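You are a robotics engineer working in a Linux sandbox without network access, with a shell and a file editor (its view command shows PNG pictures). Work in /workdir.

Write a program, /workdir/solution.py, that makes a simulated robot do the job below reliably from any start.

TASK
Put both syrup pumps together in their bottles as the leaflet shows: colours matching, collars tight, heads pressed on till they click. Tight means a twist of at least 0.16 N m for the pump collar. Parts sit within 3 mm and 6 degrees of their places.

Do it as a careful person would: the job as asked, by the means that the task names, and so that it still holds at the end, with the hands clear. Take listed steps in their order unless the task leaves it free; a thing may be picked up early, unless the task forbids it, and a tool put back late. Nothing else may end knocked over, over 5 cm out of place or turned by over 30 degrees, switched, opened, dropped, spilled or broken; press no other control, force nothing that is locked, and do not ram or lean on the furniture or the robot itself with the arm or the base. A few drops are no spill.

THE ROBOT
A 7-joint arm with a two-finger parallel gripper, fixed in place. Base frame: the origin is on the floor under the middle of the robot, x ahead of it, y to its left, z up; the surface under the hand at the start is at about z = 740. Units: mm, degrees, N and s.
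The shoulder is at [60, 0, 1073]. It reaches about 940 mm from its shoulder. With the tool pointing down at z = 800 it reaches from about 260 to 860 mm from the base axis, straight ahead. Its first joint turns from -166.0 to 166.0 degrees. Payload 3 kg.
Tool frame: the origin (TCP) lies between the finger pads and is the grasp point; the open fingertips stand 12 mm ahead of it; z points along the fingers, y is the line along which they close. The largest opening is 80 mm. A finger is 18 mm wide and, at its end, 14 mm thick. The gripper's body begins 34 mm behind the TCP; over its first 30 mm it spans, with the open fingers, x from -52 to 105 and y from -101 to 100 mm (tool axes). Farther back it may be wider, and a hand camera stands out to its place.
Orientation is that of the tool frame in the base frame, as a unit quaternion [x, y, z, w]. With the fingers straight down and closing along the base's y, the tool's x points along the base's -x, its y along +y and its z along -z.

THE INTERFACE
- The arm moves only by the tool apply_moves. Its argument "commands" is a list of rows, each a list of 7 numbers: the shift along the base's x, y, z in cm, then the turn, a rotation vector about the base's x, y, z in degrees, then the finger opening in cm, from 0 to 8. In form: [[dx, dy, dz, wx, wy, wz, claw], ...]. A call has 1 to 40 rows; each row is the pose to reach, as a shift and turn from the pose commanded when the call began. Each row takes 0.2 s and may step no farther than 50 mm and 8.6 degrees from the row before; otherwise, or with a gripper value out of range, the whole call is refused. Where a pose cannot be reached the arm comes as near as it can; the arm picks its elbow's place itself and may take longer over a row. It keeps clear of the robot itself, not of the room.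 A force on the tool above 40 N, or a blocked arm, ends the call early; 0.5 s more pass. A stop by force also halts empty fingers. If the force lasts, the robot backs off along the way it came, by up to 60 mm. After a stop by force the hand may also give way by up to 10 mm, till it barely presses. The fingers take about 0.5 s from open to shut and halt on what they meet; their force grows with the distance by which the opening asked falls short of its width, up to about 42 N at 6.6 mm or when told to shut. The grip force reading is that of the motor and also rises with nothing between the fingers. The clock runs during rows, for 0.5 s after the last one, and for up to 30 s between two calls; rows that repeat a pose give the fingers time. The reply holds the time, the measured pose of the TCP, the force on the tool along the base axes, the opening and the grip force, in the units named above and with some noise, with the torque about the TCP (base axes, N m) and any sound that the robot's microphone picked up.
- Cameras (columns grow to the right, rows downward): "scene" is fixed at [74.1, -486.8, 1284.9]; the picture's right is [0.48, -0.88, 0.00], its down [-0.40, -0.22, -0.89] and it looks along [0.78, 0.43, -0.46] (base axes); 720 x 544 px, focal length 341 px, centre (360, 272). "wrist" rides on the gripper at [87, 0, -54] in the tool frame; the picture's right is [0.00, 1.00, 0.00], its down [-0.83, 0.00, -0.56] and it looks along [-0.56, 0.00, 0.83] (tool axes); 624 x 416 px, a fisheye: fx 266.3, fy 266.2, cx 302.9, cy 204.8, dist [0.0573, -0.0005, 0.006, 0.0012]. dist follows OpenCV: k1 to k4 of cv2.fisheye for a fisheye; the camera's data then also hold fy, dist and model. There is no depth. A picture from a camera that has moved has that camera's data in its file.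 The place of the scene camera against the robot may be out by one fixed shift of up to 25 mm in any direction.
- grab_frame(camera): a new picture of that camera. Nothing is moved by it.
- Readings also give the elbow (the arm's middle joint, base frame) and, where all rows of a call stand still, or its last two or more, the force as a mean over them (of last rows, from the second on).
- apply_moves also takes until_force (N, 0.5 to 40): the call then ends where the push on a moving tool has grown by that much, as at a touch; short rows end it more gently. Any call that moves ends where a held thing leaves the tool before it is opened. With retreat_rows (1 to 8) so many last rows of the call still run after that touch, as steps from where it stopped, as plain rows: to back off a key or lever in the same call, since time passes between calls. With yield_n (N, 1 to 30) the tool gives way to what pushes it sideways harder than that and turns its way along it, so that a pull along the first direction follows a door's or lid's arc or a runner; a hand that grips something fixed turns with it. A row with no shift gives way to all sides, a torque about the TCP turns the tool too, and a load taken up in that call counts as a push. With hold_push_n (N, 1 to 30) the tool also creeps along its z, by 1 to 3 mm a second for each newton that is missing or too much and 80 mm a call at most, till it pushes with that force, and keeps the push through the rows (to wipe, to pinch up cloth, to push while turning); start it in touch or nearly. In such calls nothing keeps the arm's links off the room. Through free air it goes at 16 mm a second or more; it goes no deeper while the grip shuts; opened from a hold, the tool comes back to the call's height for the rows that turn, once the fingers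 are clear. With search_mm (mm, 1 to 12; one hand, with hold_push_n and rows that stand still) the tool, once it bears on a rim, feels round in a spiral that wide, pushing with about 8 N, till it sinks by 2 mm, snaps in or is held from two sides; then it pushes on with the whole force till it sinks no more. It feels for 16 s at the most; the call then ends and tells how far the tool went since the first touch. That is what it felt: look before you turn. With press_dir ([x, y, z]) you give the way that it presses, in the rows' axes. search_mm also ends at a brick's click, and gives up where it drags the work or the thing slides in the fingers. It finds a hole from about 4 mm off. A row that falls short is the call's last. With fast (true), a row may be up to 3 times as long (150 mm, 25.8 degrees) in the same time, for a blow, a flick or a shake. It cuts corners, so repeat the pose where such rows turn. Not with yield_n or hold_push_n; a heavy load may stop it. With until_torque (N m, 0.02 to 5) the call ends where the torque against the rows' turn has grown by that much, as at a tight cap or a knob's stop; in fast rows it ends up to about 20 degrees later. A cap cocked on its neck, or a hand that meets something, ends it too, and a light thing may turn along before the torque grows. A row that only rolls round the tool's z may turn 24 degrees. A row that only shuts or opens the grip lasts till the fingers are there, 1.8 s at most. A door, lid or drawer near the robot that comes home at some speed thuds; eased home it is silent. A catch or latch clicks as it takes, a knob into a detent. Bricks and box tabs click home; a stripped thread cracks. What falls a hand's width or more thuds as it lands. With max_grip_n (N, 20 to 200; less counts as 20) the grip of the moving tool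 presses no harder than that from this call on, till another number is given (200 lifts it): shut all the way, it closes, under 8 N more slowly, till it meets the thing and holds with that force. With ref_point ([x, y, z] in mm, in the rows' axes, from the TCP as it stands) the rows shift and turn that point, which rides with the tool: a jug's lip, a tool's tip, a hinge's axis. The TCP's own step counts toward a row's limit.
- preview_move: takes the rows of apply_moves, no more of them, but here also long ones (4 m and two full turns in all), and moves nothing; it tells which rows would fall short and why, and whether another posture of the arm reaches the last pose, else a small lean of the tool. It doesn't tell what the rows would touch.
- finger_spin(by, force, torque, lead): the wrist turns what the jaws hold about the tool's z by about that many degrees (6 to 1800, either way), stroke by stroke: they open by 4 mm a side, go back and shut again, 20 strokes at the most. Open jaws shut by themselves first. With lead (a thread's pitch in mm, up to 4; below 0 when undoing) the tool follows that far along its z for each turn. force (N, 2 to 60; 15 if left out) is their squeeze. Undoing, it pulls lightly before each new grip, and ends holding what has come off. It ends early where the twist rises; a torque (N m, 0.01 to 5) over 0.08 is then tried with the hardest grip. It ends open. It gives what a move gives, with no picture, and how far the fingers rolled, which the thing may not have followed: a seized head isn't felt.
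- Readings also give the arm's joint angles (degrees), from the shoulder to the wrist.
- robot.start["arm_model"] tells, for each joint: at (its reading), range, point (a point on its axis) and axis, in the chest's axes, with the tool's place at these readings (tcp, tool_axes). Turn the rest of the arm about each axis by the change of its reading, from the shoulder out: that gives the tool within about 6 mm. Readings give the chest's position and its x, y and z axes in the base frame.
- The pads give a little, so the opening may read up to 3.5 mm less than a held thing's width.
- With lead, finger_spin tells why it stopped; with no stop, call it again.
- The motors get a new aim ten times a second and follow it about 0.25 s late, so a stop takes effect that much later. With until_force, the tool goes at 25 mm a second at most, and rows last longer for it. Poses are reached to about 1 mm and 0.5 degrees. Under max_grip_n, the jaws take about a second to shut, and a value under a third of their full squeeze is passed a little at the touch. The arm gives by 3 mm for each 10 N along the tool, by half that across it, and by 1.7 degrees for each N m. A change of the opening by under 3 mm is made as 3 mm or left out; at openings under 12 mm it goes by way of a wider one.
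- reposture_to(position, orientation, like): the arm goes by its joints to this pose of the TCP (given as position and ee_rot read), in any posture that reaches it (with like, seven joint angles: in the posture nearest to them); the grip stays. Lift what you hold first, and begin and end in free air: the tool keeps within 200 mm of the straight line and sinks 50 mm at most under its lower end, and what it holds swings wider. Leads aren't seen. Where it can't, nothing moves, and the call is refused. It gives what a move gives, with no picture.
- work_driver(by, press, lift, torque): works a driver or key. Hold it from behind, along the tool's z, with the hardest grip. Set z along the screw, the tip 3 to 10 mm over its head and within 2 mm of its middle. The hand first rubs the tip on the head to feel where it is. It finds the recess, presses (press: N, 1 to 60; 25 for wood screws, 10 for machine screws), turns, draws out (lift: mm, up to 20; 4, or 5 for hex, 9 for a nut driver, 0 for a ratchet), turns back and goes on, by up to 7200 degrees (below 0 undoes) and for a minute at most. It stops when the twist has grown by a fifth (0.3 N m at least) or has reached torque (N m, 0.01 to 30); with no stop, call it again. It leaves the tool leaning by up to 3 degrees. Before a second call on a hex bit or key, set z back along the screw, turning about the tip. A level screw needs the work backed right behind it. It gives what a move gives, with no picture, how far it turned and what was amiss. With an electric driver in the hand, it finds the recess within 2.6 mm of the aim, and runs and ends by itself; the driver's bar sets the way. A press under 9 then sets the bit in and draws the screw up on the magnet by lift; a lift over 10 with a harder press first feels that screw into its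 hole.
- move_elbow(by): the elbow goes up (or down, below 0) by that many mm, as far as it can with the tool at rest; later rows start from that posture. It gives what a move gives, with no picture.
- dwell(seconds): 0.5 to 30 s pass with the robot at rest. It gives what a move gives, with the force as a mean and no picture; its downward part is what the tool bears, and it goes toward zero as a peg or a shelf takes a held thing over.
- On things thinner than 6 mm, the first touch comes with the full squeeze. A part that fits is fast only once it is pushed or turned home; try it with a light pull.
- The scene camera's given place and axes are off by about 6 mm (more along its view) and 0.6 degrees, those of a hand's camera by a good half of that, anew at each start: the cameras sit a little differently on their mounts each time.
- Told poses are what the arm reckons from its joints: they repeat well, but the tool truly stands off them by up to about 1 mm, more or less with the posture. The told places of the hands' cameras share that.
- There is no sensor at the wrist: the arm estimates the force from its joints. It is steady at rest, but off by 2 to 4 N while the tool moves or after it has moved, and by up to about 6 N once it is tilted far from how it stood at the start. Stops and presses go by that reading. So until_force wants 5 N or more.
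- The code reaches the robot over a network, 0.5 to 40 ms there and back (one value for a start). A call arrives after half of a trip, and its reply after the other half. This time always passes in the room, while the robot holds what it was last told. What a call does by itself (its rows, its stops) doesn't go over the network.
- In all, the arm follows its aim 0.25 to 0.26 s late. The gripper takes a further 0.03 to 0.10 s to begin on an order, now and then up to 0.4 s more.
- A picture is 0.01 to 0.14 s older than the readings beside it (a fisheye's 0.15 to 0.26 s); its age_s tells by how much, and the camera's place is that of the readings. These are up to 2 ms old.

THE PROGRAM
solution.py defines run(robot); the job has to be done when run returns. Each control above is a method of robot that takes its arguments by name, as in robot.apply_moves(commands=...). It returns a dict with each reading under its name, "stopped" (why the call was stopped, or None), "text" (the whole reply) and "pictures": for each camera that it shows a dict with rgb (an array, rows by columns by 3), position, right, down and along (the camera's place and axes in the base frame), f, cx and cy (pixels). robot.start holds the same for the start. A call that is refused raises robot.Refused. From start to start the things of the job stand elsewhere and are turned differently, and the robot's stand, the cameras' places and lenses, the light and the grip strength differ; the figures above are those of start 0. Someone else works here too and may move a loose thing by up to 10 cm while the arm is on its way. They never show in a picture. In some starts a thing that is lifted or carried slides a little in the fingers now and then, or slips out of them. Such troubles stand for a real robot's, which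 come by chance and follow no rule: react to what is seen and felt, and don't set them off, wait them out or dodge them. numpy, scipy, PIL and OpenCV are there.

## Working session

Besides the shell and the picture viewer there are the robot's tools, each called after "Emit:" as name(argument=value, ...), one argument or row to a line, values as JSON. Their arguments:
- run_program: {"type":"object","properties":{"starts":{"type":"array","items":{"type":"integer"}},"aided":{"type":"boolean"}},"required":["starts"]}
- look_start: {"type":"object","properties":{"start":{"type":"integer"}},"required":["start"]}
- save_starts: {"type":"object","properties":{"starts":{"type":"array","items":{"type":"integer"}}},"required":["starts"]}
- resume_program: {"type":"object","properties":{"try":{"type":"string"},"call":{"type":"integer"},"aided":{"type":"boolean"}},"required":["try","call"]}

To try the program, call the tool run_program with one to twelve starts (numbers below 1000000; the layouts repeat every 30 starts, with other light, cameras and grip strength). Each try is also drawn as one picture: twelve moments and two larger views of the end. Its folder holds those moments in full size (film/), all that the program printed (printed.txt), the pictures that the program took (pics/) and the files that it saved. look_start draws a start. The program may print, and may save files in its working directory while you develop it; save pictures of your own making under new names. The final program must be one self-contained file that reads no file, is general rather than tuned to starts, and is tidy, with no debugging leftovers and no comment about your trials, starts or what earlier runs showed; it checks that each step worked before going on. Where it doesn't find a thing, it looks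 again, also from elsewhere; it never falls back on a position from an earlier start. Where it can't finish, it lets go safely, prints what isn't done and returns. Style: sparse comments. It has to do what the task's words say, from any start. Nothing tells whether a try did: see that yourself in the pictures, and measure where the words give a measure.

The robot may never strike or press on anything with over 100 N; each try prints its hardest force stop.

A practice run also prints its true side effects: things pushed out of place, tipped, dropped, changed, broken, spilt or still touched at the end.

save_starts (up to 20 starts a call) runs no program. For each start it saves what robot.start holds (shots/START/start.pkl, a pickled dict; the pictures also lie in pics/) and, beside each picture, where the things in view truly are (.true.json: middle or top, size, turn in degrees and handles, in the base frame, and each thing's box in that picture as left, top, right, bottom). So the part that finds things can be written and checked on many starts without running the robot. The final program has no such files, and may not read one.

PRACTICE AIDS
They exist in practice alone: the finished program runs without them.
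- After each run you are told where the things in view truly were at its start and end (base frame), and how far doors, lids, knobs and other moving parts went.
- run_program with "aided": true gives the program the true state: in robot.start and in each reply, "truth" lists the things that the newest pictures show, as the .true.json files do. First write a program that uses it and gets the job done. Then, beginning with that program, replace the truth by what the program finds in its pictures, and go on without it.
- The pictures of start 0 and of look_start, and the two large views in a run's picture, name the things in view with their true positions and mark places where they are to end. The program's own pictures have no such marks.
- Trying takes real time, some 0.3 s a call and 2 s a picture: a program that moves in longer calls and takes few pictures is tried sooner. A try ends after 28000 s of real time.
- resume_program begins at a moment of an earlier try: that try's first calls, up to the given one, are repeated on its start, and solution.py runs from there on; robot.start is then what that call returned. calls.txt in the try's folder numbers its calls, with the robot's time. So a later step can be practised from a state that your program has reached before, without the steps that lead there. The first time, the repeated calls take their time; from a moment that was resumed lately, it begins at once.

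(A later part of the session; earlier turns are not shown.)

```bash
cd /workdir && cat dev/d_view.py dev/d_wfind.py
```

```text
# ---------------------------------------------------------------- pictures

def disc(size):
    return cv2.getStructuringElement(cv2.MORPH_ELLIPSE, (size, size))


def ramp(x, low, high):
    return np.clip((x - low) / (high - low), 0, 1)


def cue_of(thing):
    """The map in which a thing stands out."""
    return thing.colour or {"spring": "wire"}.get(thing.kind, "pale")


class View:
    """A picture of the hand camera. All views share the mount's error and the white balance."""

    def __init__(self, picture, pos, rot, width, mount, gains):
        self.lens, self.rgb, self.mount, self.gains = picture, picture["rgb"], mount, gains
        self.axes = np.array([picture["right"], picture["down"], picture["along"]]).T
        self.pos, self.rot, self.width, self.maps = pos, rot, width, {}

    @property
    def eye(self):
        return self.pos + self.rot @ (CAMERA + self.mount[:3])

    def bend(self, angle):
        k, t = self.lens["dist"], angle * angle
        return angle * (1 + t * (k[0] + t * (k[1] + t * (k[2] + t * k[3]))))

    def project(self, points):
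        x, y, z = np.moveaxis((points - self.eye) @ (self.axes @ turn(self.mount[3:])), -1, 0)
        r = np.hypot(x, y) + 1e-9
        scale = self.bend(np.minimum(np.arctan2(r, z), 1.6)) / r
        return np.stack([self.lens["f"] * scale * x + self.lens["cx"],
                         self.lens["fy"] * scale * y + self.lens["cy"]], -1)

    def rays(self):
        """The sight line of every second pixel."""
        v, u = np.mgrid[0.5:self.rgb.shape[0]:2, 0.5:self.rgb.shape[1]:2]
        x, y = (u - self.lens["cx"]) / self.lens["f"], (v - self.lens["cy"]) / self.lens["fy"]
        r, table = np.hypot(x, y) + 1e-9, np.linspace(0, 1.5, 60)
        angle = np.interp(r, self.bend(table), table)
        rays = np.stack([np.sin(angle) * x / r, np.sin(angle) * y / r, np.cos(angle)], -1)
        return rays @ (self.axes @ turn(self.mount[3:])).T

    def clear(self, things=(), leaflet=None):
        """The pixels that show neither the hand nor one of the things."""
        rays, eye = self.rays(), self.eye
        free = rays @ self.axes[:, 2] > 0.52
        centres, halves = hand_boxes(self.width, camera=False)
        start, inverse = (eye - self.pos) @ self.rot, (1 / (rays @ self.rot + 1e-9)).astype(np.float32)
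        for low, high in zip(centres - halves - start, centres + halves - start):
            a, b = inverse * low.astype(np.float32), inverse * high.astype(np.float32)
            free &= np.maximum(np.minimum(a, b).max(-1), 0) >= np.maximum(a, b).min(-1)
        for thing in things:
            sight = thing.middle - eye
            near = rays @ sight > np.sqrt(max(sight @ sight - 85 ** 2, 0))
            free[near] &= ~thing.blocks(eye, eye + 100 * rays[near], 1.5 + norm(sight) / 150, 99)
        free = np.kron(free, np.ones((2, 2), np.uint8))
        if leaflet is not None:
            edge = leaflet_edges(leaflet, 6)[0]
            cv2.fillPoly(free, [self.project(edge).astype(np.int32)], 0)
        return cv2.erode(free, disc(5), borderValue=0) > 0

    def map(self, name):
        if name not in self.maps:
            self.maps[name] = self.make_map(name).astype(np.float32)
        return self.maps[name]

    def make_map(self, name):
        if name == "open":
            return self.clear()
        if name == "light":
            return np.log(self.rgb.mean(2) + 25)
        rgb = cv2.GaussianBlur(self.rgb.astype(np.float32), (0, 0), 0.7)
        if name == "lab":
            return cv2.cvtColor(rgb / 255, cv2.COLOR_RGB2Lab)
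        r, g, b = np.moveaxis(rgb * self.gains, -1, 0)
        if name == "wire":
            light = cv2.GaussianBlur(self.map("light"), (0, 0), 0.7)
            fine = cv2.morphologyEx(light, cv2.MORPH_CLOSE, disc(9)) - cv2.morphologyEx(light, cv2.MORPH_OPEN, disc(9))
            fine = cv2.morphologyEx(cv2.morphologyEx(fine, cv2.MORPH_CLOSE, disc(3)), cv2.MORPH_OPEN, disc(7))
            tint = cv2.GaussianBlur(np.ptp([r, g, b], axis=0) / (r + g + b + 20), (0, 0), 1)
            return 0.6 * ramp(fine, 0.04, 0.25) + 0.6 * ramp(-tint, -0.17, -0.05)
        if name == "pale":
            return np.log(np.minimum(np.minimum(r, g), b) + 20) / 0.3
        red = ramp((r - g) / (r + g + 14), 0.22, 0.42)
        return {"red": red,
                "green": ramp((g - np.maximum(r, b)) / (g + np.maximum(r, b) + 14), 0.08, 0.24),
                "blue": ramp((b - r) / (b + r + 14), 0.12, 0.28),
                "wood": ramp((r - b) / (r + b + 14), 0.05, 0.18) * (1 - red)}[name]

    def masked(self, name, things=(), leaflet=None):
        """A map with blanks where the hand or the things are."""
        return np.where(self.clear(things, leaflet), self.map(name), np.nan).astype(np.float32)


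def pick(image, pixels):
    u, v = np.moveaxis(np.rint(pixels).astype(int), -1, 0)
    return image[np.clip(v, 0, image.shape[0] - 1), np.clip(u, 0, image.shape[1] - 1)]


def leaflet_edges(slab, spare=0):
    """Points round the leaflet's face, and the outward direction at each."""
    corners = slab.at(np.array([93, 93, -58, -58, 93]), (210 + spare) * np.array([-1, 1, 1, -1, -1]),
                      np.array([745 - spare, 745 - spare, 1003 + spare, 1003 + spare, 745 - spare]))
    points = np.vstack([np.linspace(a, b, 17)[:-1] for a, b in zip(corners, corners[1:])])
    return points, np.repeat(unit(np.roll(np.diff(corners, axis=0), 1, 0)), 16, 0)


class Match:
    """The edges in a picture that lie nearest to a thing's contour."""

    def __init__(self, view, thing, others, reach):
        eye = view.eye
        step = max(1.5, norm(thing.middle - eye) / 110)
        local, normals, shown, outline = (a[0] for a in thing.shape.contour(((eye - thing.pos) @ thing.rot)[None], step))
        wiry, by_colour = thing.kind == "spring", reach > 4 and thing.colour
        points, keep = local @ thing.rot.T + thing.pos, outline if wiry or by_colour else shown
        self.full = keep.sum()
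        keep = keep & (pick(view.map("open"), view.project(points)) > 0)
        for other in others:
            if norm(np.cross(unit(thing.middle - eye), other.middle - eye)) < 150:
                keep &= ~other.blocks(eye, points + 3 * unit(eye - points), 0.8)
        self.view, self.local, self.outline, points = view, local[keep], outline[keep], points[keep]
        self.count = len(points)
        if not self.count:
            return
        pixels = view.project(points)
        across = view.project(points + normals[keep] @ thing.rot.T) - pixels
        self.normals, window = unit(across), max(1.6, reach * np.median(norm(across)))
        s = np.arange(-int(2 * window) - 8, int(2 * window) + 9) / 2
        u, v = np.moveaxis(pixels[:, None] + s[:, None] * self.normals[:, None], -1, 0).astype(np.float32)
        profile = cv2.remap(view.map(thing.colour if by_colour else "lab"), u, v, cv2.INTER_CUBIC)
        if wiry:
            # coils have edges all over, so the outline is where the background begins
            ground = profile[:, s > window + 1]
            profile = ramp(norm((profile - ground.mean(1, keepdims=True)) * [0.6, 1, 1]), 2, 12)
            profile = np.maximum.accumulate(profile[:, ::-1], 1)[:, ::-1]
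            slope = -40 * ndimage.gaussian_filter1d(profile, 2, 1, order=1)
        elif by_colour:
            slope = -88 * ndimage.gaussian_filter1d(profile, 4, 1, order=1)
        else:
            slope = 2 * norm(ndimage.gaussian_filter1d(profile, 0.9, 1, order=1))
        peak = (slope[:, 1:-1] >= slope[:, :-2]) & (slope[:, 1:-1] > slope[:, 2:]) & (np.abs(s[1:-1]) <= window)
        worth = peak * np.sqrt(np.maximum(slope[:, 1:-1], 0)) * np.exp(-0.7 * (s[1:-1] / window) ** 2)
        k, rows = worth.argmax(1) + 1, np.arange(len(points))
        before, top, after = (slope[rows, k + d] for d in (-1, 0, 1))
        self.offset = s[k] + np.clip(0.25 * (before - after) / np.minimum(before - 2 * top + after, -1e-6), -0.25, 0.25)
        self.weight = ramp(top, 1.0, 5.0) * (worth.max(1) > 0)
        self.targets = pixels + self.offset[:, None] * self.normals
        self.scatter = max(0.5, window / 4, 0.9 * wiry)

    def miss(self, thing):
        pixels = self.view.project(self.local @ thing.rot.T + thing.pos)
        return ((pixels - self.targets) * self.normals).sum(1)


def fit(views, model, spread, others=(), reaches=(6, 4, 2.5, 1.5, 1)):
    """Fits model(x), a list of things, to the pictures; x is expected within its spread of zero."""
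    spread, x = np.array(spread, float), np.zeros(len(spread))
    for reach in reaches:
        things = model(x)
        matches = [(i, Match(view, thing, [t for t in (*things, *others) if t is not thing], reach))
                   for i, thing in enumerate(things) for view in views]
        matches = [(i, m) for i, m in matches if m.count]
        if not matches:
            break

        def miss(x):
            moved = model(x)
            return np.concatenate([m.miss(moved[i]) for i, m in matches])

        now = miss(x)
        weight, outline, scatter = (np.concatenate([getattr(m, name) * np.ones(m.count) for _, m in matches])
                                    for name in ("weight", "outline", "scatter"))
        # the last unknown is how far a bright outline bleeds
        jac = np.column_stack([(miss(x + 0.01 * step) - now) / 0.01 for step in np.diag(spread)] + [0.6 * outline])
        start, change = np.append(x / np.maximum(spread, 1e-9), 0), np.zeros(len(x) + 1)
        for _ in range(6):
            w = weight / (1 + ((now + jac @ change) / scatter) ** 2) / (5 * scatter ** 2)
            change = -np.linalg.solve(jac.T * w @ jac + np.eye(len(change)), jac.T * w @ now + start)
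        x = x + spread * change[:-1]
    return model(x)


def adjust(thing, views, shifts, turns, others=(), axes=np.eye(3), pivot=None, **options):
    """The thing's pose, free by about so many mm along the axes and degrees about them."""
    pivot = thing.middle if pivot is None else pivot
    return fit(views, lambda x: [thing.carried(axes @ x[:3], turn(axes @ x[3:]), pivot)], [*shifts, *turns],
               others, **options)[0]


def support(things, views, others=()):
    """The share of the things' contours that the pictures bear out, and the share that could show."""
    matches = [Match(view, thing, [t for t in (*things, *others) if t is not thing], 2.5)
               for thing in things for view in views]
    good = sum((m.weight * (np.abs(m.offset) < 2 * m.scatter - 0.3)).sum() for m in matches if m.count)
    count = sum(m.count for m in matches)
    return good / (count + 5), count / (sum(m.full for m in matches) + 1e-9)


# ---------------------------------------------------------------- finding

def blur(image, size):
    """A Gaussian blur that passes over blanks."""
    known = np.isfinite(image).astype(np.float32)
    return cv2.GaussianBlur(np.nan_to_num(image), (0, 0), size) / (cv2.GaussianBlur(known, (0, 0), size) + 1e-6)


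def from_above(views, images, centre, half, step, heights, spot=None):
    """The images merged into one plan of a square; with a spot size, only spots that large remain."""
    across = np.arange(-half, half + 1, step, dtype=float)
    points = np.stack(np.meshgrid(centre[0] + across, centre[1] + across, indexing="ij"), -1)
    total, count = 0, 1e-3
    for (view, image), z in itertools.product(zip(views, images), heights):
        layer = np.dstack([points, np.full(points.shape[:2], z)])
        value, distance = pick(image, view.project(layer)), norm(layer - view.eye)
        weight = np.isfinite(value) * ramp((view.eye[2] - z) / distance, 0.3, 0.6) * 300 / distance / len(heights)
        if spot:
            value = np.clip(blur(value, spot / step) - blur(value, 3.5 * spot / step), -0.3, 0.7)
        total, count = total + weight * np.nan_to_num(value), count + weight
    return points, (total / (count + 0.15)).astype(np.float32)


def best_placing(points, plans, templates, yaws):
    """Where and how turned the templates, lists of offsets and weights, gather most from the plans."""
    step, best = points[1, 0, 0] - points[0, 0, 0], (-np.inf, None, None)
    for yaw in yaws:
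        score = 0
        for plan, (offsets, weights) in zip(plans, templates):
            cells = np.rint((offsets @ about_z(yaw).T)[:, :2] / step).astype(int)
            size = np.abs(cells).max()
            kernel = np.zeros((2 * size + 1,) * 2, np.float32)
            np.add.at(kernel, tuple((cells + size).T), weights)
            score = score + cv2.filter2D(plan, -1, kernel, borderType=cv2.BORDER_CONSTANT)
        if score.max() > best[0]:
            best = (score.max(), points.reshape(-1, 2)[score.argmax()], yaw)
    return best


def find_stand(views, centre, half):
    plans = [from_above(views, [v.masked(colour) for v in views], centre, half, 5, (822,))
             for colour in ("red", "green")]
    ring = level(np.arange(0, 360, 15.0))
    templates = [(np.vstack([r * ring for r in (20, 32, 62)]) + [side, 0, 0], np.repeat([1, 1, -1], 24) / 96)
                 for side in (-62, 62)]
    score, centre, yaw = best_placing(plans[0][0], [p for _, p in plans], templates, np.arange(0, 360, 4.0))
    log("stand", score, centre, yaw)
    return fit_stand(views, bottles_at(centre, yaw), 12) if score > 0.5 else None


def fit_stand(views, bottles, reach):
    centre, yaw = stand_pose(bottles)
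    return fit(views, lambda x: bottles_at(centre + x[:2], yaw + x[2]), (reach, reach, reach / 2),
               reaches=reach * np.array([1, 0.7, 0.5, 0.4]))


def calibrate(views, bottles):
    """Finds the camera's mount together with the bottles."""
    (centre, yaw), mount = stand_pose(bottles), views[0].mount

    def model(x):
        mount[:] = x[:6]
        return bottles_at(centre + x[6:8], yaw + x[8])

    bottles = fit(views, model, (6, 6, 6, 0.4, 0.4, 0.4, 8, 8, 4), reaches=(14, 10, 7, 5, 4, 3, 2, 1.5, 1, 1))
    for view in views:
        view.maps.clear()
    return bottles


def find_slab(views, cue, top, centre):
    points, plan = from_above(views, [v.masked(cue) for v in views], centre, 600, 5, (top,))
    bands = [Slab((0, 0), 0, (300 + 2 * d, 280 + 2 * d), 0).rim(10) for d in (-40, -14, -5, 5, 14)]
    weights = np.concatenate([np.full(len(b), w / len(b) / 3) for b, w in zip(bands, (1, 1, 1, -1, -1))])
    score, centre, yaw = best_placing(points, [plan], [(np.vstack(bands), weights)], np.arange(0, 180, 2.0))
    log("slab", cue, score, centre, yaw)
    return Slab(centre, yaw, (300, 280), top) if score > 0.35 else None


def fit_board(views, rough, turns=(0, 90, 180, 270)):
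    """The board's exact place and its way round, by the holders on it."""
    found = []
    for yaw in rough.yaw + np.array(turns):
        fixed = fit(views, lambda x: holders(Slab(rough.centre[:2] + x[:2], yaw + x[2], (300, 280), BOARD)), (6, 6, 2),
                    reaches=(10, 7, 5, 3, 2))
        found.append((support(fixed, views)[0], len(found), fixed))
    log("board", [round(f[0], 2) for f in found])
    share, _, fixed = max(found)
    yaw = heading(fixed[0].pos - fixed[4].pos)
    centre = (fixed[0].pos + fixed[1].pos) / 2 - 80 * level(yaw)
    return Slab(centre, yaw, (300, 280), BOARD) if share > 0.35 else None


def find_leaflet(views, board, stand):
    """The leaflet stands behind the work, on the side of the board's tubes."""
    slopes = []
    for view in views:
        light = cv2.GaussianBlur(view.map("pale"), (0, 0), 1.2)
        slope = np.dstack([cv2.Sobel(light, -1, 1, 0), cv2.Sobel(light, -1, 0, 1)]) / 8
        slopes.append(slope / (norm(slope)[..., None] + 0.08) * view.map("open")[..., None])
    centre = board.at(270.0, (np.append(stand, 0) - board.centre) @ level(board.yaw + 90), 0.0)
    yaw, score = board.yaw + 180, 0
    for half, step, swing in ((150, 5, 8), (8, 2, 2)):
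        shifts = np.stack(grid(*[np.arange(-half, half + 1.0, step)] * 2, [0.0]), 1)
        found = []
        for a in yaw + np.linspace(-swing, swing, 9):
            points, outward = (v[16::2] for v in leaflet_edges(Slab(centre, a, (193, 420), 1005)))
            total, count = 0, 10
            for view, slope in zip(views, slopes):
                along = view.project(points + np.cross(outward, np.cross(outward[0], outward[8]))) - view.project(points)
                pixels = view.project(points + shifts[:, None])
                total = total + np.abs((pick(slope, pixels) * (unit(along)[:, ::-1] * [1, -1])).sum(-1)).sum(1)
                count = count + pick(view.map("open"), pixels).sum(1)
            found.append(((total / count).max(), a, (total / count).argmax()))
        score, yaw, i = max(found)
        centre = centre + shifts[i]
    log("leaflet", score)
    return Slab(centre, yaw, (193, 420), 1005) if score > 0.3 else None


# size of the spot that a part makes, its height on the axis, and its axis' height when it lies
SPOTS = {"barrel": (8, -18, 13.5), "spring": (5, 15, 7.7), "plunger": (5, 22, 7.2), "collar": (12, 16.5, 21.5),
         "head": (10, 12, 17)}


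def resting(room, kind, colour, place):
    """The ways in which a part may rest at a place, each as a list of poses."""
    _, height, lift = SPOTS[kind]
    ground = np.array([*place[:2], room.floor(place)])
    yaws = np.arange(0, 180 if kind == "spring" else 360, 6.0 if kind == "barrel" else 15.0)
    ways = [[Thing(kind, ground + lift * UP - height * level(a), about_z(a) @ about_y(90), colour) for a in yaws]]
    if kind != "barrel":
        ways.append([Thing(kind, ground, about_z(a), colour) for a in (yaws if kind == "head" else [0.0])])
    return ways


def search(views, images, poses, shifts):
    """Scores of the poses, each with its own shifts, by how much the part stands out along its outline."""
    pos, rot, shape = np.array([p.pos for p in poses]), np.array([p.rot for p in poses]), poses[0].shape
    middle = np.array([p.middle for p in poses])[:, None]
    total, count = 0, 0
    for view, image in zip(views, images):
        local, normals, _, outline = shape.contour(((view.eye - pos)[:, None] @ rot)[:, 0], 5.0)
        distance = norm(middle[0, 0] - view.eye)
        moves = (view.project(middle + shifts) - view.project(middle))[:, :, None]
        inner, outer = (pick(image, view.project((local + d * normals) @ rot.transpose(0, 2, 1) + pos[:, None])[:, None]
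                             + moves) for d in (-2.8, 2.2 + distance / 300))
        contrast = np.clip(inner - outer, -0.5, 1)
        weight = outline[:, None] / outline.sum(1)[:, None, None] * 300 / distance
        total = total + (weight * np.nan_to_num(contrast)).sum(2)
        count = count + (weight * np.isfinite(contrast)).sum(2)
    return total / (count + 0.4)


def best_pose(views, images, poses):
    kind = poses[0].kind
    along, across = grid(np.arange(-28.0, 29, 4) if kind == "barrel" else np.arange(-12.0, 13, 3), np.arange(-12.0, 13, 3))
    yaws = np.array([heading(p.axis) for p in poses])[:, None]
    shifts = along[:, None] * level(yaws) + across[:, None] * level(yaws + 90)
    scores = search(views, images, poses, shifts)
    i, j = np.unravel_index(scores.argmax(), scores.shape)
    part = poses[i].carried(shifts[i, j], np.eye(3))
    swings = [(0, 0)] if abs(part.axis[2]) > 0.7 else zip(*grid((-4, 0, 4), (-7, 0, 7)))
    poses = [part.carried(0, about_z(a) @ turn(b * part.rot[:, 1]), part.at(SPOTS[kind][1])) for a, b in swings]
    shifts = np.stack(grid(*[np.arange(-4.5, 5, 1.5)] * 2, [-6.0, -3, 0, 3] if len(views) > 1 else [0.0]), 1)
    scores = search(views, images, poses, np.tile(shifts, (len(poses), 1, 1))) - np.abs(shifts[:, 2]) / 300
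    i, j = np.unravel_index(scores.argmax(), scores.shape)
    return scores[i, j], poses[i].carried(shifts[j], np.eye(3))


def settle(room, part, views, others):
    """The exact pose of a part that rests on the table."""
    if abs(part.axis[2]) < 0.95:
        return adjust(part, views, (5, 5, 3), (5, 5, 5), others, pivot=part.at(SPOTS[part.kind][1]))
    spin = (0, 0, 8 * (part.kind == "head"))
    part = adjust(part, views, (5, 5, 4 * (len(views) > 1)), spin, others)
    drops = room.floor(part.pos + 4 * level(np.arange(0, 360, 45.0))) - part.skin()[:, 2].min()
    return adjust(part.carried(drops[np.abs(drops).argmin()] * UP, np.eye(3)), views, (3, 3, 0), spin, others,
                  reaches=(3, 2, 1))


def coils(view, spring):
    """How clearly a picture shows stripes of the spring's pitch on it."""
    side = heading((view.eye - spring.pos) @ spring.rot)
    a, h = np.meshgrid(side + np.arange(-60, 61, 12.0), np.arange(1, 29.1, 0.5), indexing="ij")
    pixels = view.project((7 * level(a) + h[..., None] * UP) @ spring.rot.T + spring.pos).astype(np.float32)
    light = cv2.remap(view.map("light"), pixels[..., 0], pixels[..., 1], cv2.INTER_CUBIC)
    light -= ndimage.gaussian_filter1d(light, 4, 1)
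    return 1.4 * np.abs((light * np.exp(2j * np.pi * h / 4.5)).mean(1)).mean() / (light.std() + 0.02)


def nearest_views(views, place, count=5):
    worth = [pick(v.map("open"), v.project(place)) / norm(v.eye - place) for v in views]
    return [views[i] for i in np.argsort(worth)[::-1][:count] if worth[i] > 0]


class Hunt:
    """The search for one kind of part in some pictures."""

    def __init__(self, room, views, kind, colour, skip=()):
        self.room, self.views, self.kind, self.colour = room, views, kind, colour
        self.others = room.besides(*skip)
        cue = cue_of(Thing(kind, UP, None, colour))
        self.images = {v: v.masked(cue, self.others, room.leaflet) for v in views}

    def places(self, centre, half):
        """Where something like the part shows within a square, the likeliest first."""
        points, plan = from_above(self.views, self.images.values(), centre, half, 4, (754, 766), SPOTS[self.kind][0])
        plan[np.abs(norm(points - self.room.kin.shoulder[:2]) - 600) > 370] = 0
        peaks = (plan == ndimage.maximum_filter(plan, 7)) & (plan > 0.04)
        worth = plan[peaks] / (1 + (norm(points[peaks] - centre[:2]) / 400) ** 2)
        found = []
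        for place in points[peaks][np.argsort(-worth)[:10]]:
            score, part = max(self.poses(np.append(place, 760)), key=lambda f: f[0], default=(0, None))
            if score > 0.15:
                found.append((score / (1 + (norm(place - centre[:2]) / 700) ** 2), part.at(SPOTS[self.kind][1])))
        return [place for _, place in sorted(found, key=lambda f: -f[0])]

    def poses(self, place):
        views = nearest_views(self.views, place)
        return [best_pose(views, [self.images[v] for v in views], poses)
                for poses in resting(self.room, self.kind, self.colour, place) if views]

    def judge(self, place):
        """The part's likeliest pose at a place, and a mark for it: above 1 it is surely there."""
        best, poses, views = (0, None), self.poses(place), nearest_views(self.views, place)
        for score, part in poses:
            if score > 0.6 * max(s for s, _ in poses):
                part = settle(self.room, part, views, self.others)
                mark = score + support([part], views, self.others)[0] + 0.1 * (part.axis[2] > 0.9)
                if self.kind == "spring":
                    mark += np.mean([coils(view, part) for view in views[:2]]) - 0.1
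                log("     judge", part, part.middle, part.axis * 10, "%.2f %.2f" % (score, mark))
                best = max(best, (mark, part), key=lambda f: f[0])
        return best
```

```bash
cd /workdir && cat dev/e_plan.py dev/z_log.py dev/off.py dev/x.sh dev/y.sh dev/mk.sh dev/g3.py dev/sh.py
```

```text
# ---------------------------------------------------------------- grasps

# heights along a part's axis: the best one to hold it at, and the lowest from which it can be fitted
HOLDS = {"barrel": (-15, -30), "spring": (27, 22), "plunger": (42, 26), "collar": (35, 35), "head": (18, 0)}
# height of a part's origin: at home, where it may first catch, while its place is looked at, and low enough to let go
PLACES = {
    "barrel": (866, 974, 992, 918),
    "spring": (838, 880, 896, 875),
    "plunger": (868, 880, 896, 875),
    "collar": (854, 887, 945, 864),
    "head": (906, 918, 936, 915),
}
RUN_IN = 40.0


class Grasp:
    def __init__(self, part, pos, rot, width, opening):
        self.part, self.pos, self.rot, self.width, self.opening = part, pos, rot, width, opening
        self.cost = 0.0


def in_tool(part, pos, rot):
    return part.carried(-pos, rot.T, pos)


def wide_open(part):
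    return 2 * part.shape.radius + 16


def posture_cost(room, pos, rot, now=None):
    q, spare = room.kin.solve(pos, rot)
    gap = room.arm_gap(q)
    cost = np.maximum(0, 20 - spare) / 4 + np.maximum(0, 45 - gap) / 10
    if now is not None:
        cost += np.abs(q - now).max(1) / 150
    return np.where((spare > 3) & (gap > 8), cost, np.inf)


def hidden_share(part, eyes, others):
    """How much of the part each eye finds hidden, or set against other things."""
    points = part.skin()[::len(part.shape.skin) // 12]
    hidden, crowded = np.zeros((2, len(eyes), len(points)), bool)
    for other in others:
        if norm(other.middle - part.middle) < 170:
            hidden |= other.blocks(eyes[:, None], points, 1)
            crowded |= other.blocks(eyes[:, None], points, 3, 9)
    return hidden.mean(1) + 0.3 * crowded.mean(1)


def placings(room, held, bottle, now=None):
    """Tool rotations that set the held part upright into a bottle, with their costs."""
    yaws = heading(bottle.rot[:, 0]) + (np.zeros(1) if held.kind == "head" else np.arange(0, 360, 15.0))
    rot = about_z(yaws) @ held.rot.T
    home, _, high, low = PLACES[held.kind]
    pos = np.array([*bottle.pos[:2], max(home, low - 8)]) - rot @ held.pos
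    costs = posture_cost(room, np.vstack([pos, pos + (high - low + 8) * UP]), np.vstack([rot, rot]), now)
    gap = np.min([box_gap(room.points(room.stacks[bottle.colour][1:]), pos, rot, *hand_boxes(0, fingers=False), 30.0),
                  room.hand_gap(pos, rot, wide_open(held), skip=room.stacks[bottle.colour])], 0)
    return rot, costs.reshape(2, -1).mean(0) * 1.5 + np.where(gap < 2, np.inf, (30 - gap) / 10)


def approaches(part, fitting):
    """Tool poses round a part with its width between the pads, the tool's lean against its axis, and a cost."""
    best, lowest = HOLDS[part.kind]
    spins = np.arange(0.0, 360, 10) if abs(part.axis[2]) > 0.7 else \
        heading(UP @ part.rot) + np.add.outer([0, 180], np.arange(-24.0, 25, 6)).ravel()
    spin, lean = grid(spins, np.arange(-90.0, 91, 5) if fitting else np.arange(-180.0, 180, 5))
    rot = part.rot @ about_z(spin) @ about_y(-lean) @ DOWN
    tilt, roll = angle_between(rot[:, :, 2], -UP), np.abs(rot[:, 2, 1])
    heights = best + np.arange(-90.0, 40, 2)
    i, height = grid(np.flatnonzero((tilt < 51) & (roll < 0.45)), heights[heights >= (lowest if fitting else -200)])
    cos, sin = np.cos(np.radians(lean[i])), np.abs(np.sin(np.radians(lean[i])))
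    radius, bottom, top = part.shape.solid.T[..., None]
    middle, reach = height - 2 * cos, 10 * np.abs(cos) + 9 * sin
    overlap = np.minimum(top, middle + reach) - np.maximum(bottom, middle - reach)
    widest = (radius * (overlap > -1.5)).max(0)
    length = (np.maximum(overlap, 0) * (radius == widest)).sum(0)
    cost = (tilt / 25 + 12 * roll)[i] + np.maximum(14 - length, 0) / 3 + np.minimum(np.abs(height - best) / 6, 2.5)
    if fitting:
        cost += np.abs(lean[i]) / 12 + 1.5 * (lean[i] < -40) + 4 * (part.kind == "collar") * (lean[i] != 0)
    if part.kind == "head":
        spout = np.abs(np.sin(np.radians(spin[i])))
        cost += np.where((spout > 0.5) & (widest > 15), np.inf, 6 * spout)
    keep = (length > 7.9) & np.isfinite(cost)
    return part.at(height[keep]), rot[i[keep]], 2 * widest[keep], lean[i[keep]], cost[keep]


def grasps(room, part, now, fitting, skip, enough):
    """The grasps that are free of all things, the likely best first, as long as their cost is below enough()."""
    pos, rot, width, lean, cost = approaches(part, fitting)
    skip = [part, *skip]
    for batch in np.array_split(np.argsort(cost), len(cost) // 150 + 1):
        if not len(batch) or cost[batch[0]] >= enough():
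            return
        for size in np.unique(width[batch]):
            i = batch[width[batch] == size]
            rise = np.maximum(0, 1.2 - room.height(pos[i], rot[i], size + 8))
            pos[i] += rise[:, None] * unit(UP - rot[i, 2, 1:2] * rot[i, :, 1])
            gap = np.minimum(room.hand_gap(pos[i], rot[i], size + 8, skip, far=1.0),
                             box_gap(part.skin(), pos[i], rot[i], *hand_boxes(0, fingers=False), 1.0))
            cost[i] += np.where((gap < 1) | (rise > 10.5), np.inf, rise / 4)
        batch = batch[cost[batch] < enough()]
        if not len(batch):
            continue
        cost[batch] += posture_cost(room, pos[batch], rot[batch], now)
        cost[batch] += 3 * hidden_share(part, pos[batch] + rot[batch] @ (CAMERA - RUN_IN * UP), room.besides(*skip))
        for i, spare in itertools.product(batch[np.argsort(cost[batch])], (9, 6.5, 4)):
            grasp = Grasp(part, pos[i], rot[i], width[i], width[i] + 2 * spare)
            grasp.cost = cost[i] + (9 - spare) / 2
            if grasp.cost >= enough():
                continue
            way = pos[i] + np.vstack([np.outer([0, -13, -26, -RUN_IN], rot[i, :, 2]), np.outer([20, 45, 70], UP)])
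            rots = np.tile(rot[i], (len(way), 1, 1))
            gap = room.hand_gap(way, rots, grasp.opening, skip, far=8.0).min()
            grasp.cost += (8 - gap) ** 2 / 10
            if gap > 1 and grasp.cost < enough() and room.height(way[:1], rots[:1], grasp.opening)[0] > 0.5:
                yield grasp, lean[i]


def can_work(room, grasp):
    ends = grasp.pos + [-RUN_IN * grasp.rot[:, 2], 70 * UP]
    return np.isfinite(posture_cost(room, ends, np.array([grasp.rot] * 2))).all()


def best_grasp(room, part, bottle, now, skip=()):
    """The grasp that best suits both the taking and the fitting, if there is one."""
    best, limit, place_costs = None, 25.0, {}
    for way_round in [part] + [part.flipped()] * (part.kind == "spring"):
        for grasp, lean in grasps(room, way_round, now, True, [part, *skip], lambda: limit - 0.5):
            held = in_tool(way_round, grasp.pos, grasp.rot)
            key = lean, round((held.pos @ held.axis) / 15), part.kind == "head" and round(heading(held.rot[1]))
            if key not in place_costs:
                place_costs[key] = placings(room, held, bottle)[1].min()
            grasp.cost += place_costs[key]
            if grasp.cost < limit and can_work(room, grasp):
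                best, limit, grasp.lean = grasp, grasp.cost, lean
    if best:
        part.pos, part.rot, best.part = best.part.pos, best.part.rot, part
    if best: log("  grasp", part, "cost %.1f" % best.cost, "lean", best.lean, "h", (best.pos - best.part.pos) @ best.part.axis, "open", best.opening, best.pos, best.rot[:, 2] * 10, best.rot[:, 0] * 10)
    return best


def free_spots(room, part):
    """Poses of the part on flat and empty ground amid the work, the best first."""
    corners = np.vstack([slab.rim(100) for slab in (*room.slabs, room.leaflet)])[:, :2].astype(np.float32)
    hull, skin = cv2.convexHull(corners), (part.skin() - part.middle)[::5]
    x, y = grid(*[np.arange(a, b, 20.0) for a, b in zip(corners.min(0), corners.max(0))])
    places = np.array([(*p, 0) for p in zip(x, y) if cv2.pointPolygonTest(hull, p, True) > 25])
    cloud = room.points([part])
    low, tall = (KDTree(points[:, :2]) for points in (cloud, cloud[cloud[:, 2] > 795]))
    spots = []
    for yaw in np.arange(0, 360, 30.0):
        feet = places[:, None] + skin @ about_z(yaw).T
        floor, gap = room.floor(feet, 3.0), low.query(feet[..., :2])[0].min(1)
        cost = -np.minimum(gap, 40) / 8 - np.minimum(tall.query(places[:, :2])[0], 130) / 15
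        cost += norm((places - part.middle)[:, :2]) / 150 + abs(wrap(yaw)) / 120
        for i in np.flatnonzero((np.ptp(floor, axis=1) == 0) & (gap > 16)):
            spots.append((cost[i], places[i] + (floor[i, 0] - skin[:, 2].min()) * UP, yaw))
    for _, middle, yaw in sorted(spots, key=lambda spot: spot[0]):
        yield part.carried(middle - part.middle, about_z(yaw), part.middle)


def best_move(room, part, bottle, now, skip=()):
    """A grasp, and a pose in which to lay the part down so that it can be fitted from there."""
    upended, found, limit = part.axis[2] < -0.7, [], 25.0
    for grasp, lean in grasps(room, part, now, False, skip, lambda: limit):
        if (not upended or 125 < abs(lean) < 145) and can_work(room, grasp):
            found.append((grasp, lean))
            limit = min(limit, grasp.cost + 1) * (len(found) < 20)
    for grasp, lean in sorted(found, key=lambda f: f[0].cost)[:3]:
        laid = part.carried(0, turn(90 * np.sign(lean) * upended * grasp.rot[:, 1]), part.middle)
        held = in_tool(part, grasp.pos, grasp.rot)
        room.loose.remove(part)
        try:
            for spot in itertools.islice(free_spots(room, laid), 0, 240, 3):
                rot = spot.rot @ held.rot.T
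                end = Grasp(spot, spot.pos - rot @ held.pos, rot, grasp.width, grasp.width + 14)
                end.pos += UP * max(0.5, 1.5 - room.height(end.pos[None], rot[None], end.opening)[0])
                if room.hand_gap(end.pos[None], rot[None], end.opening)[0] > 8 and can_work(room, end):
                    if best_grasp(room, spot, bottle, now):
                        return grasp, end
        finally:
            room.loose.append(part)
    return None




import pickle, traceback, sys
np.set_printoptions(precision=1, suppress=True, linewidth=220)
LOG, VIEWS, TRUTH, CALLS, T0 = [], [], [], [0], time.time()
def log(*a): LOG.append(' '.join('%.1f' % x if isinstance(x, (float, np.floating)) else str(x) for x in a))
def log_view(view, reply):
    if reply.get('truth') is not None: TRUTH[:] = reply['truth']
    VIEWS.append(dict(pic=view.lens, pos=view.pos, rot=view.rot, width=view.width, truth=list(TRUTH))); log('  view', len(VIEWS) - 1, 'real %.0f' % (time.time() - T0))
def truth_of(p):
    c = p.middle + (15 * p.rot[:, 0] if p.kind == 'head' else 0)
    T = [t for t in TRUTH if p.kind in t['name'] and (p.colour or '') in t['name']]
    if not T: return ''
    t = min(T, key=lambda t: norm(c - t['centre'])); return 'err %s tilt %s yaw %s' % (c - t['centre'], t['tilt'], t['yaw'])
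ROOMS = []
def log_room(scout):
    r = scout.room; sl = lambda s: (s.centre, s.yaw, s.half * 2, s.top)
    ROOMS.append(dict(mount=scout.mount.copy(), gains=scout.gains.copy(), stand=stand_pose(r.bottles), board=sl(r.board), tray=sl(r.tray), leaflet=sl(r.leaflet), loose=[(t.kind, t.pos, t.rot, t.colour) for t in r.loose]))
class Counted:
    def __init__(s, r): s.r = r
    def __getattr__(s, n):
        f = getattr(s.r, n)
        if n in ('start', 'Refused'): return f
        def g(**k):
            CALLS[0] += 1; return f(**k)
        return g
_run = run
def run(robot):
    try: _run(Counted(robot))
    except BaseException:
        log(traceback.format_exc()); print(traceback.format_exc()[-900:])
    open('log.txt', 'w').write('\n'.join(LOG)); pickle.dump(dict(views=dict(enumerate(VIEWS)), start=robot.start, rooms=ROOMS), open('data.pkl', 'wb'))
    print('\n'.join(l[:110] for l in LOG if any(k in l[:12] for k in ('TROUBLE', 'DROP', 'MEND', 'MOVE', 'SEARCH', 'SLID'))), 'real %.0f' % (time.time() - T0))
# offline helpers
import pickle,time,sys,json
np.set_printoptions(precision=1, suppress=True, linewidth=200)
def log(*a): print(*a)
def load(run):
    d=pickle.load(open(run+'/data.pkl','rb')); mount=np.zeros(6); gains=np.ones(3)
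    V={n:View(v['pic'],v['pos'],v['rot'],v['width'],mount,gains) for n,v in d['views'].items()}
    return d,V,mount,gains
def overlay(view,things,extra=None,mask=None,crop=None,size=380,name=''):
    im=view.rgb[:,:,::-1].copy()
    if mask is not None: im[~mask]=im[~mask]*0.5+np.array([100,0,60])
    U=[]
    for t in things:
        l,n,sh,ou=(a[0] for a in t.shape.contour(((view.eye-t.pos)@t.rot)[None],2.5))
        U.append(view.project(l[sh]@t.rot.T+t.pos))
    if extra is not None: U.append(view.project(extra))
    M=np.array([[-1.,0,623],[0,-1,415]]); wh=(624,416)
    if crop is not None:
        c=view.project(crop[0]); h=crop[1]*266/norm(crop[0]-view.eye); sc=size/2/h
        M=np.array([[-sc,0,size/2+sc*c[0]],[0,-sc,size/2+sc*c[1]]]); wh=(size,size)
    im=cv2.warpAffine(im,M,wh,flags=cv2.INTER_CUBIC)
    for q in (np.vstack(U)@M[:,:2].T+M[:,2] if U else []):
        if abs(q).max()<2000: cv2.circle(im,(int(q[0]*16),int(q[1]*16)),12,(255,0,255),-1,cv2.LINE_AA,4)
    cv2.putText(im,name,(3,15),0,.5,(0,255,255)); return im
def sheet(ims,nc,f='/workdir/v.jpg'):
    ims=list(ims)
    while len(ims)%nc: ims.append(ims[0]*0)
    cv2.imwrite(f,np.vstack([np.hstack(ims[i:i+nc]) for i in range(0,len(ims),nc)]),[1,90])
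#!/bin/bash
cd /workdir; cat dev/a_base.py dev/b_things.py dev/c_arm.py dev/d_view.py $(ls dev/d_wfind.py 2>/dev/null) dev/e_plan.py dev/off.py dev/$1.py > /tmp/x_$1.py; n=$1; shift; OMP_NUM_THREADS=1 python /tmp/x_$n.py "$@"
#!/bin/bash
cd /workdir; (cat dev/a_base.py dev/b_things.py dev/c_arm.py dev/d_view.py dev/d_wfind.py dev/e_plan.py dev/off.py; sed '/^if sys.argv\[1:\]:/,$d' dev/g3.py; cat dev/$1.py) > /tmp/y_$1.py; n=$1; shift; OMP_NUM_THREADS=1 python /tmp/y_$n.py "$@"
#!/bin/bash
cd /workdir; cat dev/a_base.py dev/b_things.py dev/c_arm.py dev/d_view.py dev/d_wfind.py dev/e_plan.py dev/f_job.py dev/z_log.py $1 > solution.py; python -c "import solution" && rm -rf __pycache__; wc -l solution.py
import glob
VERB=len(sys.argv)>3
def log(*a):
    if VERB: print(*a)
def layout(n):
    T={}
    for f in glob.glob(f'shots/{n}/pics/*.true.json'):
        j=json.load(open(f)); j=j if isinstance(j,list) else j.get('things',j)
        for t in j: T[(t['name'],tuple(t['centre']))]=t
    return lambda k:[t for t in T.values() if k in t['name']]
def make_room(n,rng):
    g=layout(n); room=Room(pickle.load(open(f'shots/{n}/start.pkl','rb')))
    st=g('stand')[0]; room.set_stand(bottles_at(st['centre'],st['yaw']))
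    yaw=(g('leaflet') or g('board') or g('tray'))[0]['yaw']; f=level(yaw-90); s=level(yaw)
    c0=np.array(st['centre'])*[1,1,0]
    if g('board'): bc=g('board')[0]['centre']
    else:
        P=[np.array(t['centre'])+f*o for k,o in(('barrel',80),('spring',-5),('plunger',-90)) for t in g(k)]
        best=-1e9
        for _ in range(300):
            c=np.mean(P,0)+rng.normal(0,25,3); H=holders(Slab(c,yaw+90,(300,280),BOARD))
            gap=min(norm((np.array(t['centre'])-h.pos)[:2])-(30 if 'barrel' in k else 24) for k in('barrel','spring','plunger') for t in g(k) for h in H)
            gap=min(gap,8)-norm((c-np.mean(P,0))[:2])/20
            if gap>best: best,bc=gap,c
    room.set_board(Slab(bc,yaw+90,(300,280),BOARD))
    tc=g('tray')[0]['centre'] if g('tray') else (np.mean([t['centre'] for t in g('collar')],0)-60*f if len(g('collar'))==2 else c0+s*290*np.sign((c0-bc)@s))
    room.tray=Slab(tc,yaw+90,(300,280),TRAY)
    lc=g('leaflet')[0]['centre'] if g('leaflet') else c0-300*f
    room.leaflet=Slab(lc,yaw-90,(193,420),1005)
    for k in('barrel','spring','plunger'):
        for j,t in enumerate(g(k)):
            col=('red' if 'red' in t['name'] else 'green') if k=='plunger' else None
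            opts=[]
            for sg in rng.permutation([-90,90]):
                p=Thing(k,[0,0,0],about_z(t['yaw']+sg)@about_y(min(t['tilt'],180-t['tilt'])) if t['tilt']>30 else None,col); p=p.moved(np.array(t['centre'])-p.middle)
                sk=p.skin(); p=p.moved(p.pos+UP*(room.floor(sk)-sk[:,2]).max()) if not g('board') else p
                opts.append((min(3,KDTree(np.vstack([x.skin() for x in room.things])).query(p.skin())[0].min()),-len(opts),p))
            room.loose.append(max(opts)[2])
    for y,col in((-50,'red'),(50,'green')):
        room.loose.append(Thing('collar',room.tray.at(-60.,y,TRAY)))
        room.loose.append(Thing('head',room.tray.at(70.,y,TRAY),about_z(yaw-90),col))
    return room
if sys.argv[1:]:
  q=np.array([0,20,0,100,0,60,0.])
  for n in eval(sys.argv[1]):
    if n==19: continue
    room=make_room(n,np.random.default_rng(int(sys.argv[2])*100+n)); o='%2d'%n
    for kind,colour in itertools.product(PLACES,('red','green')):
        t=time.time(); parts=[p for p in room.loose if p.kind==kind and p.colour in(None,colour)]; b=room.stacks[colour][0]
        G=[(best_grasp(room,p,b,q),p) for p in parts]; G=[x for x in G if x[0]]
        if G:
            gr,p=min(G,key=lambda x:x[0].cost); o+=' %s%2d/%3d'%(kind[0],gr.cost,gr.lean)+('^' if kind=='barrel' and (gr.pos-p.pos)@p.axis>0 else ' ')
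        elif parts:
            M=[(best_move(room,p,b,q),p) for p in parts]; M=[x for x in M if x[0]]
            if M: (gr,e),p=M[0]; o+=' MOVE%d,h%d'%(gr.cost,(gr.pos-p.pos)@p.axis)
            else: p=parts[0]; o+=' FAIL'+kind[0]+str(((p.middle-room.board.centre)@about_z(room.board.yaw))[:2].round())
        else: p=None; o+=' -       '
        if p: room.loose.remove(p)
        room.stacks[colour].append(Thing(kind,[*b.pos[:2],PLACES[kind][0]],b.rot)); 
        if time.time()-t>4: o+='(%ds)'%(time.time()-t)
    print(o,flush=True)
# montage of numbered views: run ids scale ncols
import pickle,sys,cv2,numpy as np
d=pickle.load(open('runs/'+sys.argv[1]+'/data.pkl','rb')); ids=[int(x) for x in sys.argv[2].split(',')]
sc=float(sys.argv[3]) if len(sys.argv)>3 else 1; nc=int(sys.argv[4]) if len(sys.argv)>4 else 2
ims=[]
for i in ids:
    im=cv2.resize(d['views'][i]['pic']['rgb'][::-1,::-1,::-1].copy(),None,fx=sc,fy=sc,interpolation=cv2.INTER_CUBIC if sc>1 else cv2.INTER_AREA); cv2.putText(im,str(i),(3,15),0,.5,(0,255,255)); ims.append(im)
while len(ims)%nc: ims.append(ims[0]*0)
cv2.imwrite('v.jpg',np.vstack([np.hstack(ims[i:i+nc]) for i in range(0,len(ims),nc)]),[1,90])
```

```bash
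cd /workdir && grep -v "judge\|  rows\|travel planned" runs/012_start7/log.txt | cut -c1-200 | head -120
```

```text
  posture [-38. -26.  -1. 137.  -1.  70. -40.] [ 0.1 -0.5 -0. ] 4.3 None
  posture [ 28. -32.  -1. 140.  -0.  86.  -4.] [-0.7 -0.3 -0.2] 9.0 None
  view 0 real 11
  view 1 real 15
  view 2 real 18
stand 0.8 [574.9  40. ] 292.0
  posture [  0.  -1. -29. 107.  -0.  89.   0.] [-0.3  0.2 -0.2] 21.0 None
  view 3 real 31
  view 4 real 35
  view 5 real 38
slab blue 0.8 [613.2 332.1] 0.0
slab wood 0.9 [ 608.2 -247.9] 0.0
board [np.float32(0.21), np.float32(0.07), np.float32(0.68), np.float32(0.08)]
leaflet 0.5
  view 6 real 55
  view 7 real 59
  view 8 real 63
  view 9 real 67
mount [ 27.9 -55.4  49.6   0.1   3.7  -0.1] (np.float32(0.7937053), np.float64(0.9999999999992769))
  view 10 real 74
  posture [ -25.   22.    1.  115.    0.   42. -115.] [-0.1  0.1  0.2] 58.0 None
  view 11 real 80
  view 12 real 83
  posture [-25.  22.   1. 115.  -0.  42.  84.] [-0.3  0.2  0.5] 68.0 None
  view 13 real 91
board [np.float32(0.79)]
found red head [539.6 379.3 756. ] [ 0.  0. 10.] 1.43 err [-0.4 -0.1  0. ] tilt 0 yaw 90.0
found green head [539.8 279.7 756. ] [ 0.  0. 10.] 1.55 err [-0.2  0.3  0. ] tilt 0 yaw 90.0
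found collar [669.7 279.5 760.5] [ 0.  0. 10.] 1.80 err [-0.3 -0.5  0.5] tilt 0 yaw 90.0
found collar [669.8 379.4 760.5] [ 0.  0. 10.] 1.79 err [-0.2 -0.6  0.5] tilt 0 yaw 90.0
found barrel [ 661.2 -245.8  760.5] [-8.6 -5.   1. ] 1.79 err [-0.8 -0.8  0.5] tilt 85 yaw -63.0
found barrel [ 661.2 -245.8  760.5] [-8.6 -5.   1. ] 1.78 err [-0.8 -0.8  0.5] tilt 85 yaw -63.0
found red plunger [ 768.  -171.5  764.8] [ 0.  0. 10.] 1.65 err [-1.  -0.5 -0.2] tilt 0 yaw 38.0
found green plunger [ 762.1 -101.6  764.8] [ 0.  0. 10.] 1.71 err [-0.9 -0.6 -0.2] tilt 0 yaw -168.0
found spring [ 619.5 -348.5  764. ] [ 0.  0. 10.] 1.88 err [-0.5 -0.5  0. ] tilt 0 yaw 79.0
found spring [ 462.7 -239.6  764. ] [ 0.  0. 10.] 1.63 err [-0.3 -0.6  0. ] tilt 0 yaw -31.0
## barrel red 69.1 call 39
  grasp barrel cost 15.8 lean 70.0 h -28.8 open 41.6 [ 645.7 -254.8  764.8] [ 2.2  1.2 -9.7] [8.4 4.8 2.5]
  grasp barrel cost 15.8 lean 70.0 h -28.8 open 41.6 [ 645.7 -254.8  764.8] [ 2.2  1.2 -9.7] [8.4 4.8 2.5]
  view 14 real 148
  before grasp [-0.1 -0.3 -0.3] [ 0.1 -0.1  0. ] 0.84 0.62 err [-0.9 -1.1  0.2] tilt 85 yaw -63.0
  held [-27.9  -0.3  -8. ] [-9.4 -0.  -3.4] 22.8
  posture [ -8.  32.   0.  91.   9.  84. -24.] [0.3 0.2 0.2] 114.8 None
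  posture [   9.   39.    3.   69.   -4.  136. -161.] [-0.3  0.5  0.1] 121.6 None
  view 15 real 180
  in hand [ 0.3  0.1 -0.7] [-0.1 -0.3  0.1] 0.85 err [-0.5 -0.2  0.1] tilt 0 yaw -98.0
  stack [-0.3 -0.3  0. ] 0.86 0.59
  lowered to 908.3 [1.2 0.  1.8] 22.8
  view 16 real 194
  inspect barrel [-0.1 -0.1  0.9] [ 0.1 -0.2 -0. ] 0.70 0.33 err [-0.2 -0.3  0.9] tilt 0 yaw -98.0
## barrel green 133.7 call 57
  grasp barrel cost 13.5 lean 70.0 h -28.8 open 41.6 [ 645.7 -254.8  764.8] [ 2.2  1.2 -9.7] [8.4 4.8 2.5]
  posture [-10.  40.   0.  91.  12.  74. -13.] [ 0.1 -0.6  0.2] 143.7 None
  view 17 real 207
  before grasp [ 1.8  0.3 -0. ] [ 0.  -0.   1.8] 0.11 1.00 err [126.9 142.5  -0.5] tilt 96 yaw -38.0
TROUBLE the barrel is no longer where it was
## barrel green 151.0 call 64
  view 18 real 212
  view 19 real 217
  view 20 real 221
  view 21 real 225
  view 22 real 240
  view 23 real 244
  view 24 real 250
  view 25 real 256
  view 26 real 263
  view 27 real 268
found barrel [ 543.8 -376.9  763. ] [-6.1 -7.8 -1. ] 1.03 err [ 7.8 11.1  2. ] tilt 96 yaw -38.0
  grasp barrel cost 11.2 lean 65.0 h -25.6 open 41.6 [ 530.3 -394.1  766.1] [ 3.2  4.1 -8.6] [5.3 6.7 5.2]
  view 28 real 277
  before grasp [-1.8 -3.3 -0. ] [ 0.1 -0.  -0. ] 0.64 1.00 err [6.  7.8 2. ] tilt 96 yaw -38.0
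  held [-25.6   0.1  -6.1] [-9.1  0.  -4.2] 22.4
  view 29 real 303
  in hand [ 0.7  0.1 -0.2] [-0.2  0.3  0.2] 0.58 err [ -0.6  -1.7 -10.7] tilt 0 yaw -175.0
  stack [-0.1  0.8  0. ] 0.80 0.62
  lowered to 905.0 [ 3.5 -0.6  0.7] 22.4
  view 30 real 318
  inspect barrel [0.5 0.1 0.3] [-0.2 -0.   0. ] 0.78 0.35 err [-0.5 -0.5  0.3] tilt 0 yaw -165.0
## spring red 224.6 call 99
  grasp spring cost 0.4 lean 0.0 h 27.0 open 33.4 [ 619.5 -348.5  776. ] [  0.   0. -10.] [ 8.7 -5.   0. ]
  grasp spring cost 2.2 lean 0.0 h 27.0 open 33.4 [ 462.7 -239.6  776. ] [  0.   0. -10.] [-9.8  1.7  0. ]
  view 31 real 324
  before grasp [-0.4  0.   0. ] [0. 0. 0.] 0.91 1.00 err [-0.9 -0.5  0. ] tilt 0 yaw 79.0
  held [-0.2  0.1 26.8] [  0.    0.1 -10. ] 14.5
  view 32 real 339
  in hand [ 0.5 -0.   0.5] [0.  0.2 0. ] 0.34 err [ 0.2  0.2 -1.7] tilt 0 yaw 126.0
  SLID? [ 6.2  0.  13.6] [-0.   2.9  0. ] 0.47 err [  5.    1.6 -14.8] tilt 0 yaw 126.0
  stack [-0.3 -0.2  0. ] 0.73 0.51
  lowered to 865.7 [0.  0.6 0.7] 14.5
  view 33 real 353
  inspect spring [0. 0. 0.] [0. 0. 0.] 0.00 0.00 err [ -6.2  -3.2 -34. ] tilt 77 yaw 109.0
  inspect spring [0. 0. 6.] [0. 0. 0.] 0.00 0.00 
  inspect spring [-0.1  0.1 13.4] [-0.1 -0.1 -0. ] 0.21 0.32 
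  inspect spring [-0.2  0.1 22.4] [-0.1 -0.1  0. ] 0.30 0.46 
  inspect spring [-0.1  0.1 28. ] [-0.  -0.1 -0. ] 0.30 0.56 
  inspect spring [ 0.1  0.1 32.6] [-0.  0.  0.] 0.23 0.65 
  inspect spring [-0.   0.1 42.8] [-0.1 -0.  -0. ] 0.25 1.00 
## spring green 248.8 call 114
  grasp spring cost 2.3 lean 0.0 h 27.0 open 33.4 [ 462.7 -239.6  776. ] [  0.   0. -10.] [-9.8  1.7  0. ]
  view 34 real 361
  before grasp [-0.5  0.5 -0. ] [0. 0. 0.] 0.80 1.00 err [-0.8 -0.1 -0. ] tilt 0 yaw -31.0
  held [ 0.1  0.  27. ] [  0.   0. -10.] 14.9
  view 35 real 374
  in hand [ 0.4 -0.   0.5] [ 0.   0.1 -0. ] 0.41 err [-1.7 -0.5 -0.4] tilt 0 yaw -13.0
  SLID? [ 0.4 -0.   0.5] [ 0.   0.1 -0. ] 0.41 err [-1.7 -0.5 -0.4] tilt 0 yaw -13.0
  stack [0.7 0.5 0. ] 0.76 0.59
  lowered to 865.0 [-1.7  1.   1.5] 14.9
  view 36 real 386
  inspect spring [0. 0. 0.] [0. 0. 0.] 0.00 0.00 err [-2.  -1.5  0. ] tilt 0 yaw -13.0
  inspect spring [0. 0. 6.] [0. 0. 0.] 0.00 0.00 
  inspect spring [ 0.1 -0.1 17. ] [0.  0.1 0. ] 0.39 0.37 
  inspect spring [-0.1 -0.1 17.7] [ 0. -0.  0.] 0.42 0.39 
  inspect spring [ 0.  -0.1 26. ] [0.1 0.  0. ] 0.14 0.53 
  inspect spring [ 0.  -0.2 34. ] [0.1 0.  0. ] 0.10 0.67 
  inspect spring [ 0.  -0.2 42. ] [0.1 0.  0. ] 0.07 1.00 
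  MEND
```

```bash
cd /workdir && python dev/sh.py 012_start7 32,33,35,36 1 2
```

```text
(no output)
```

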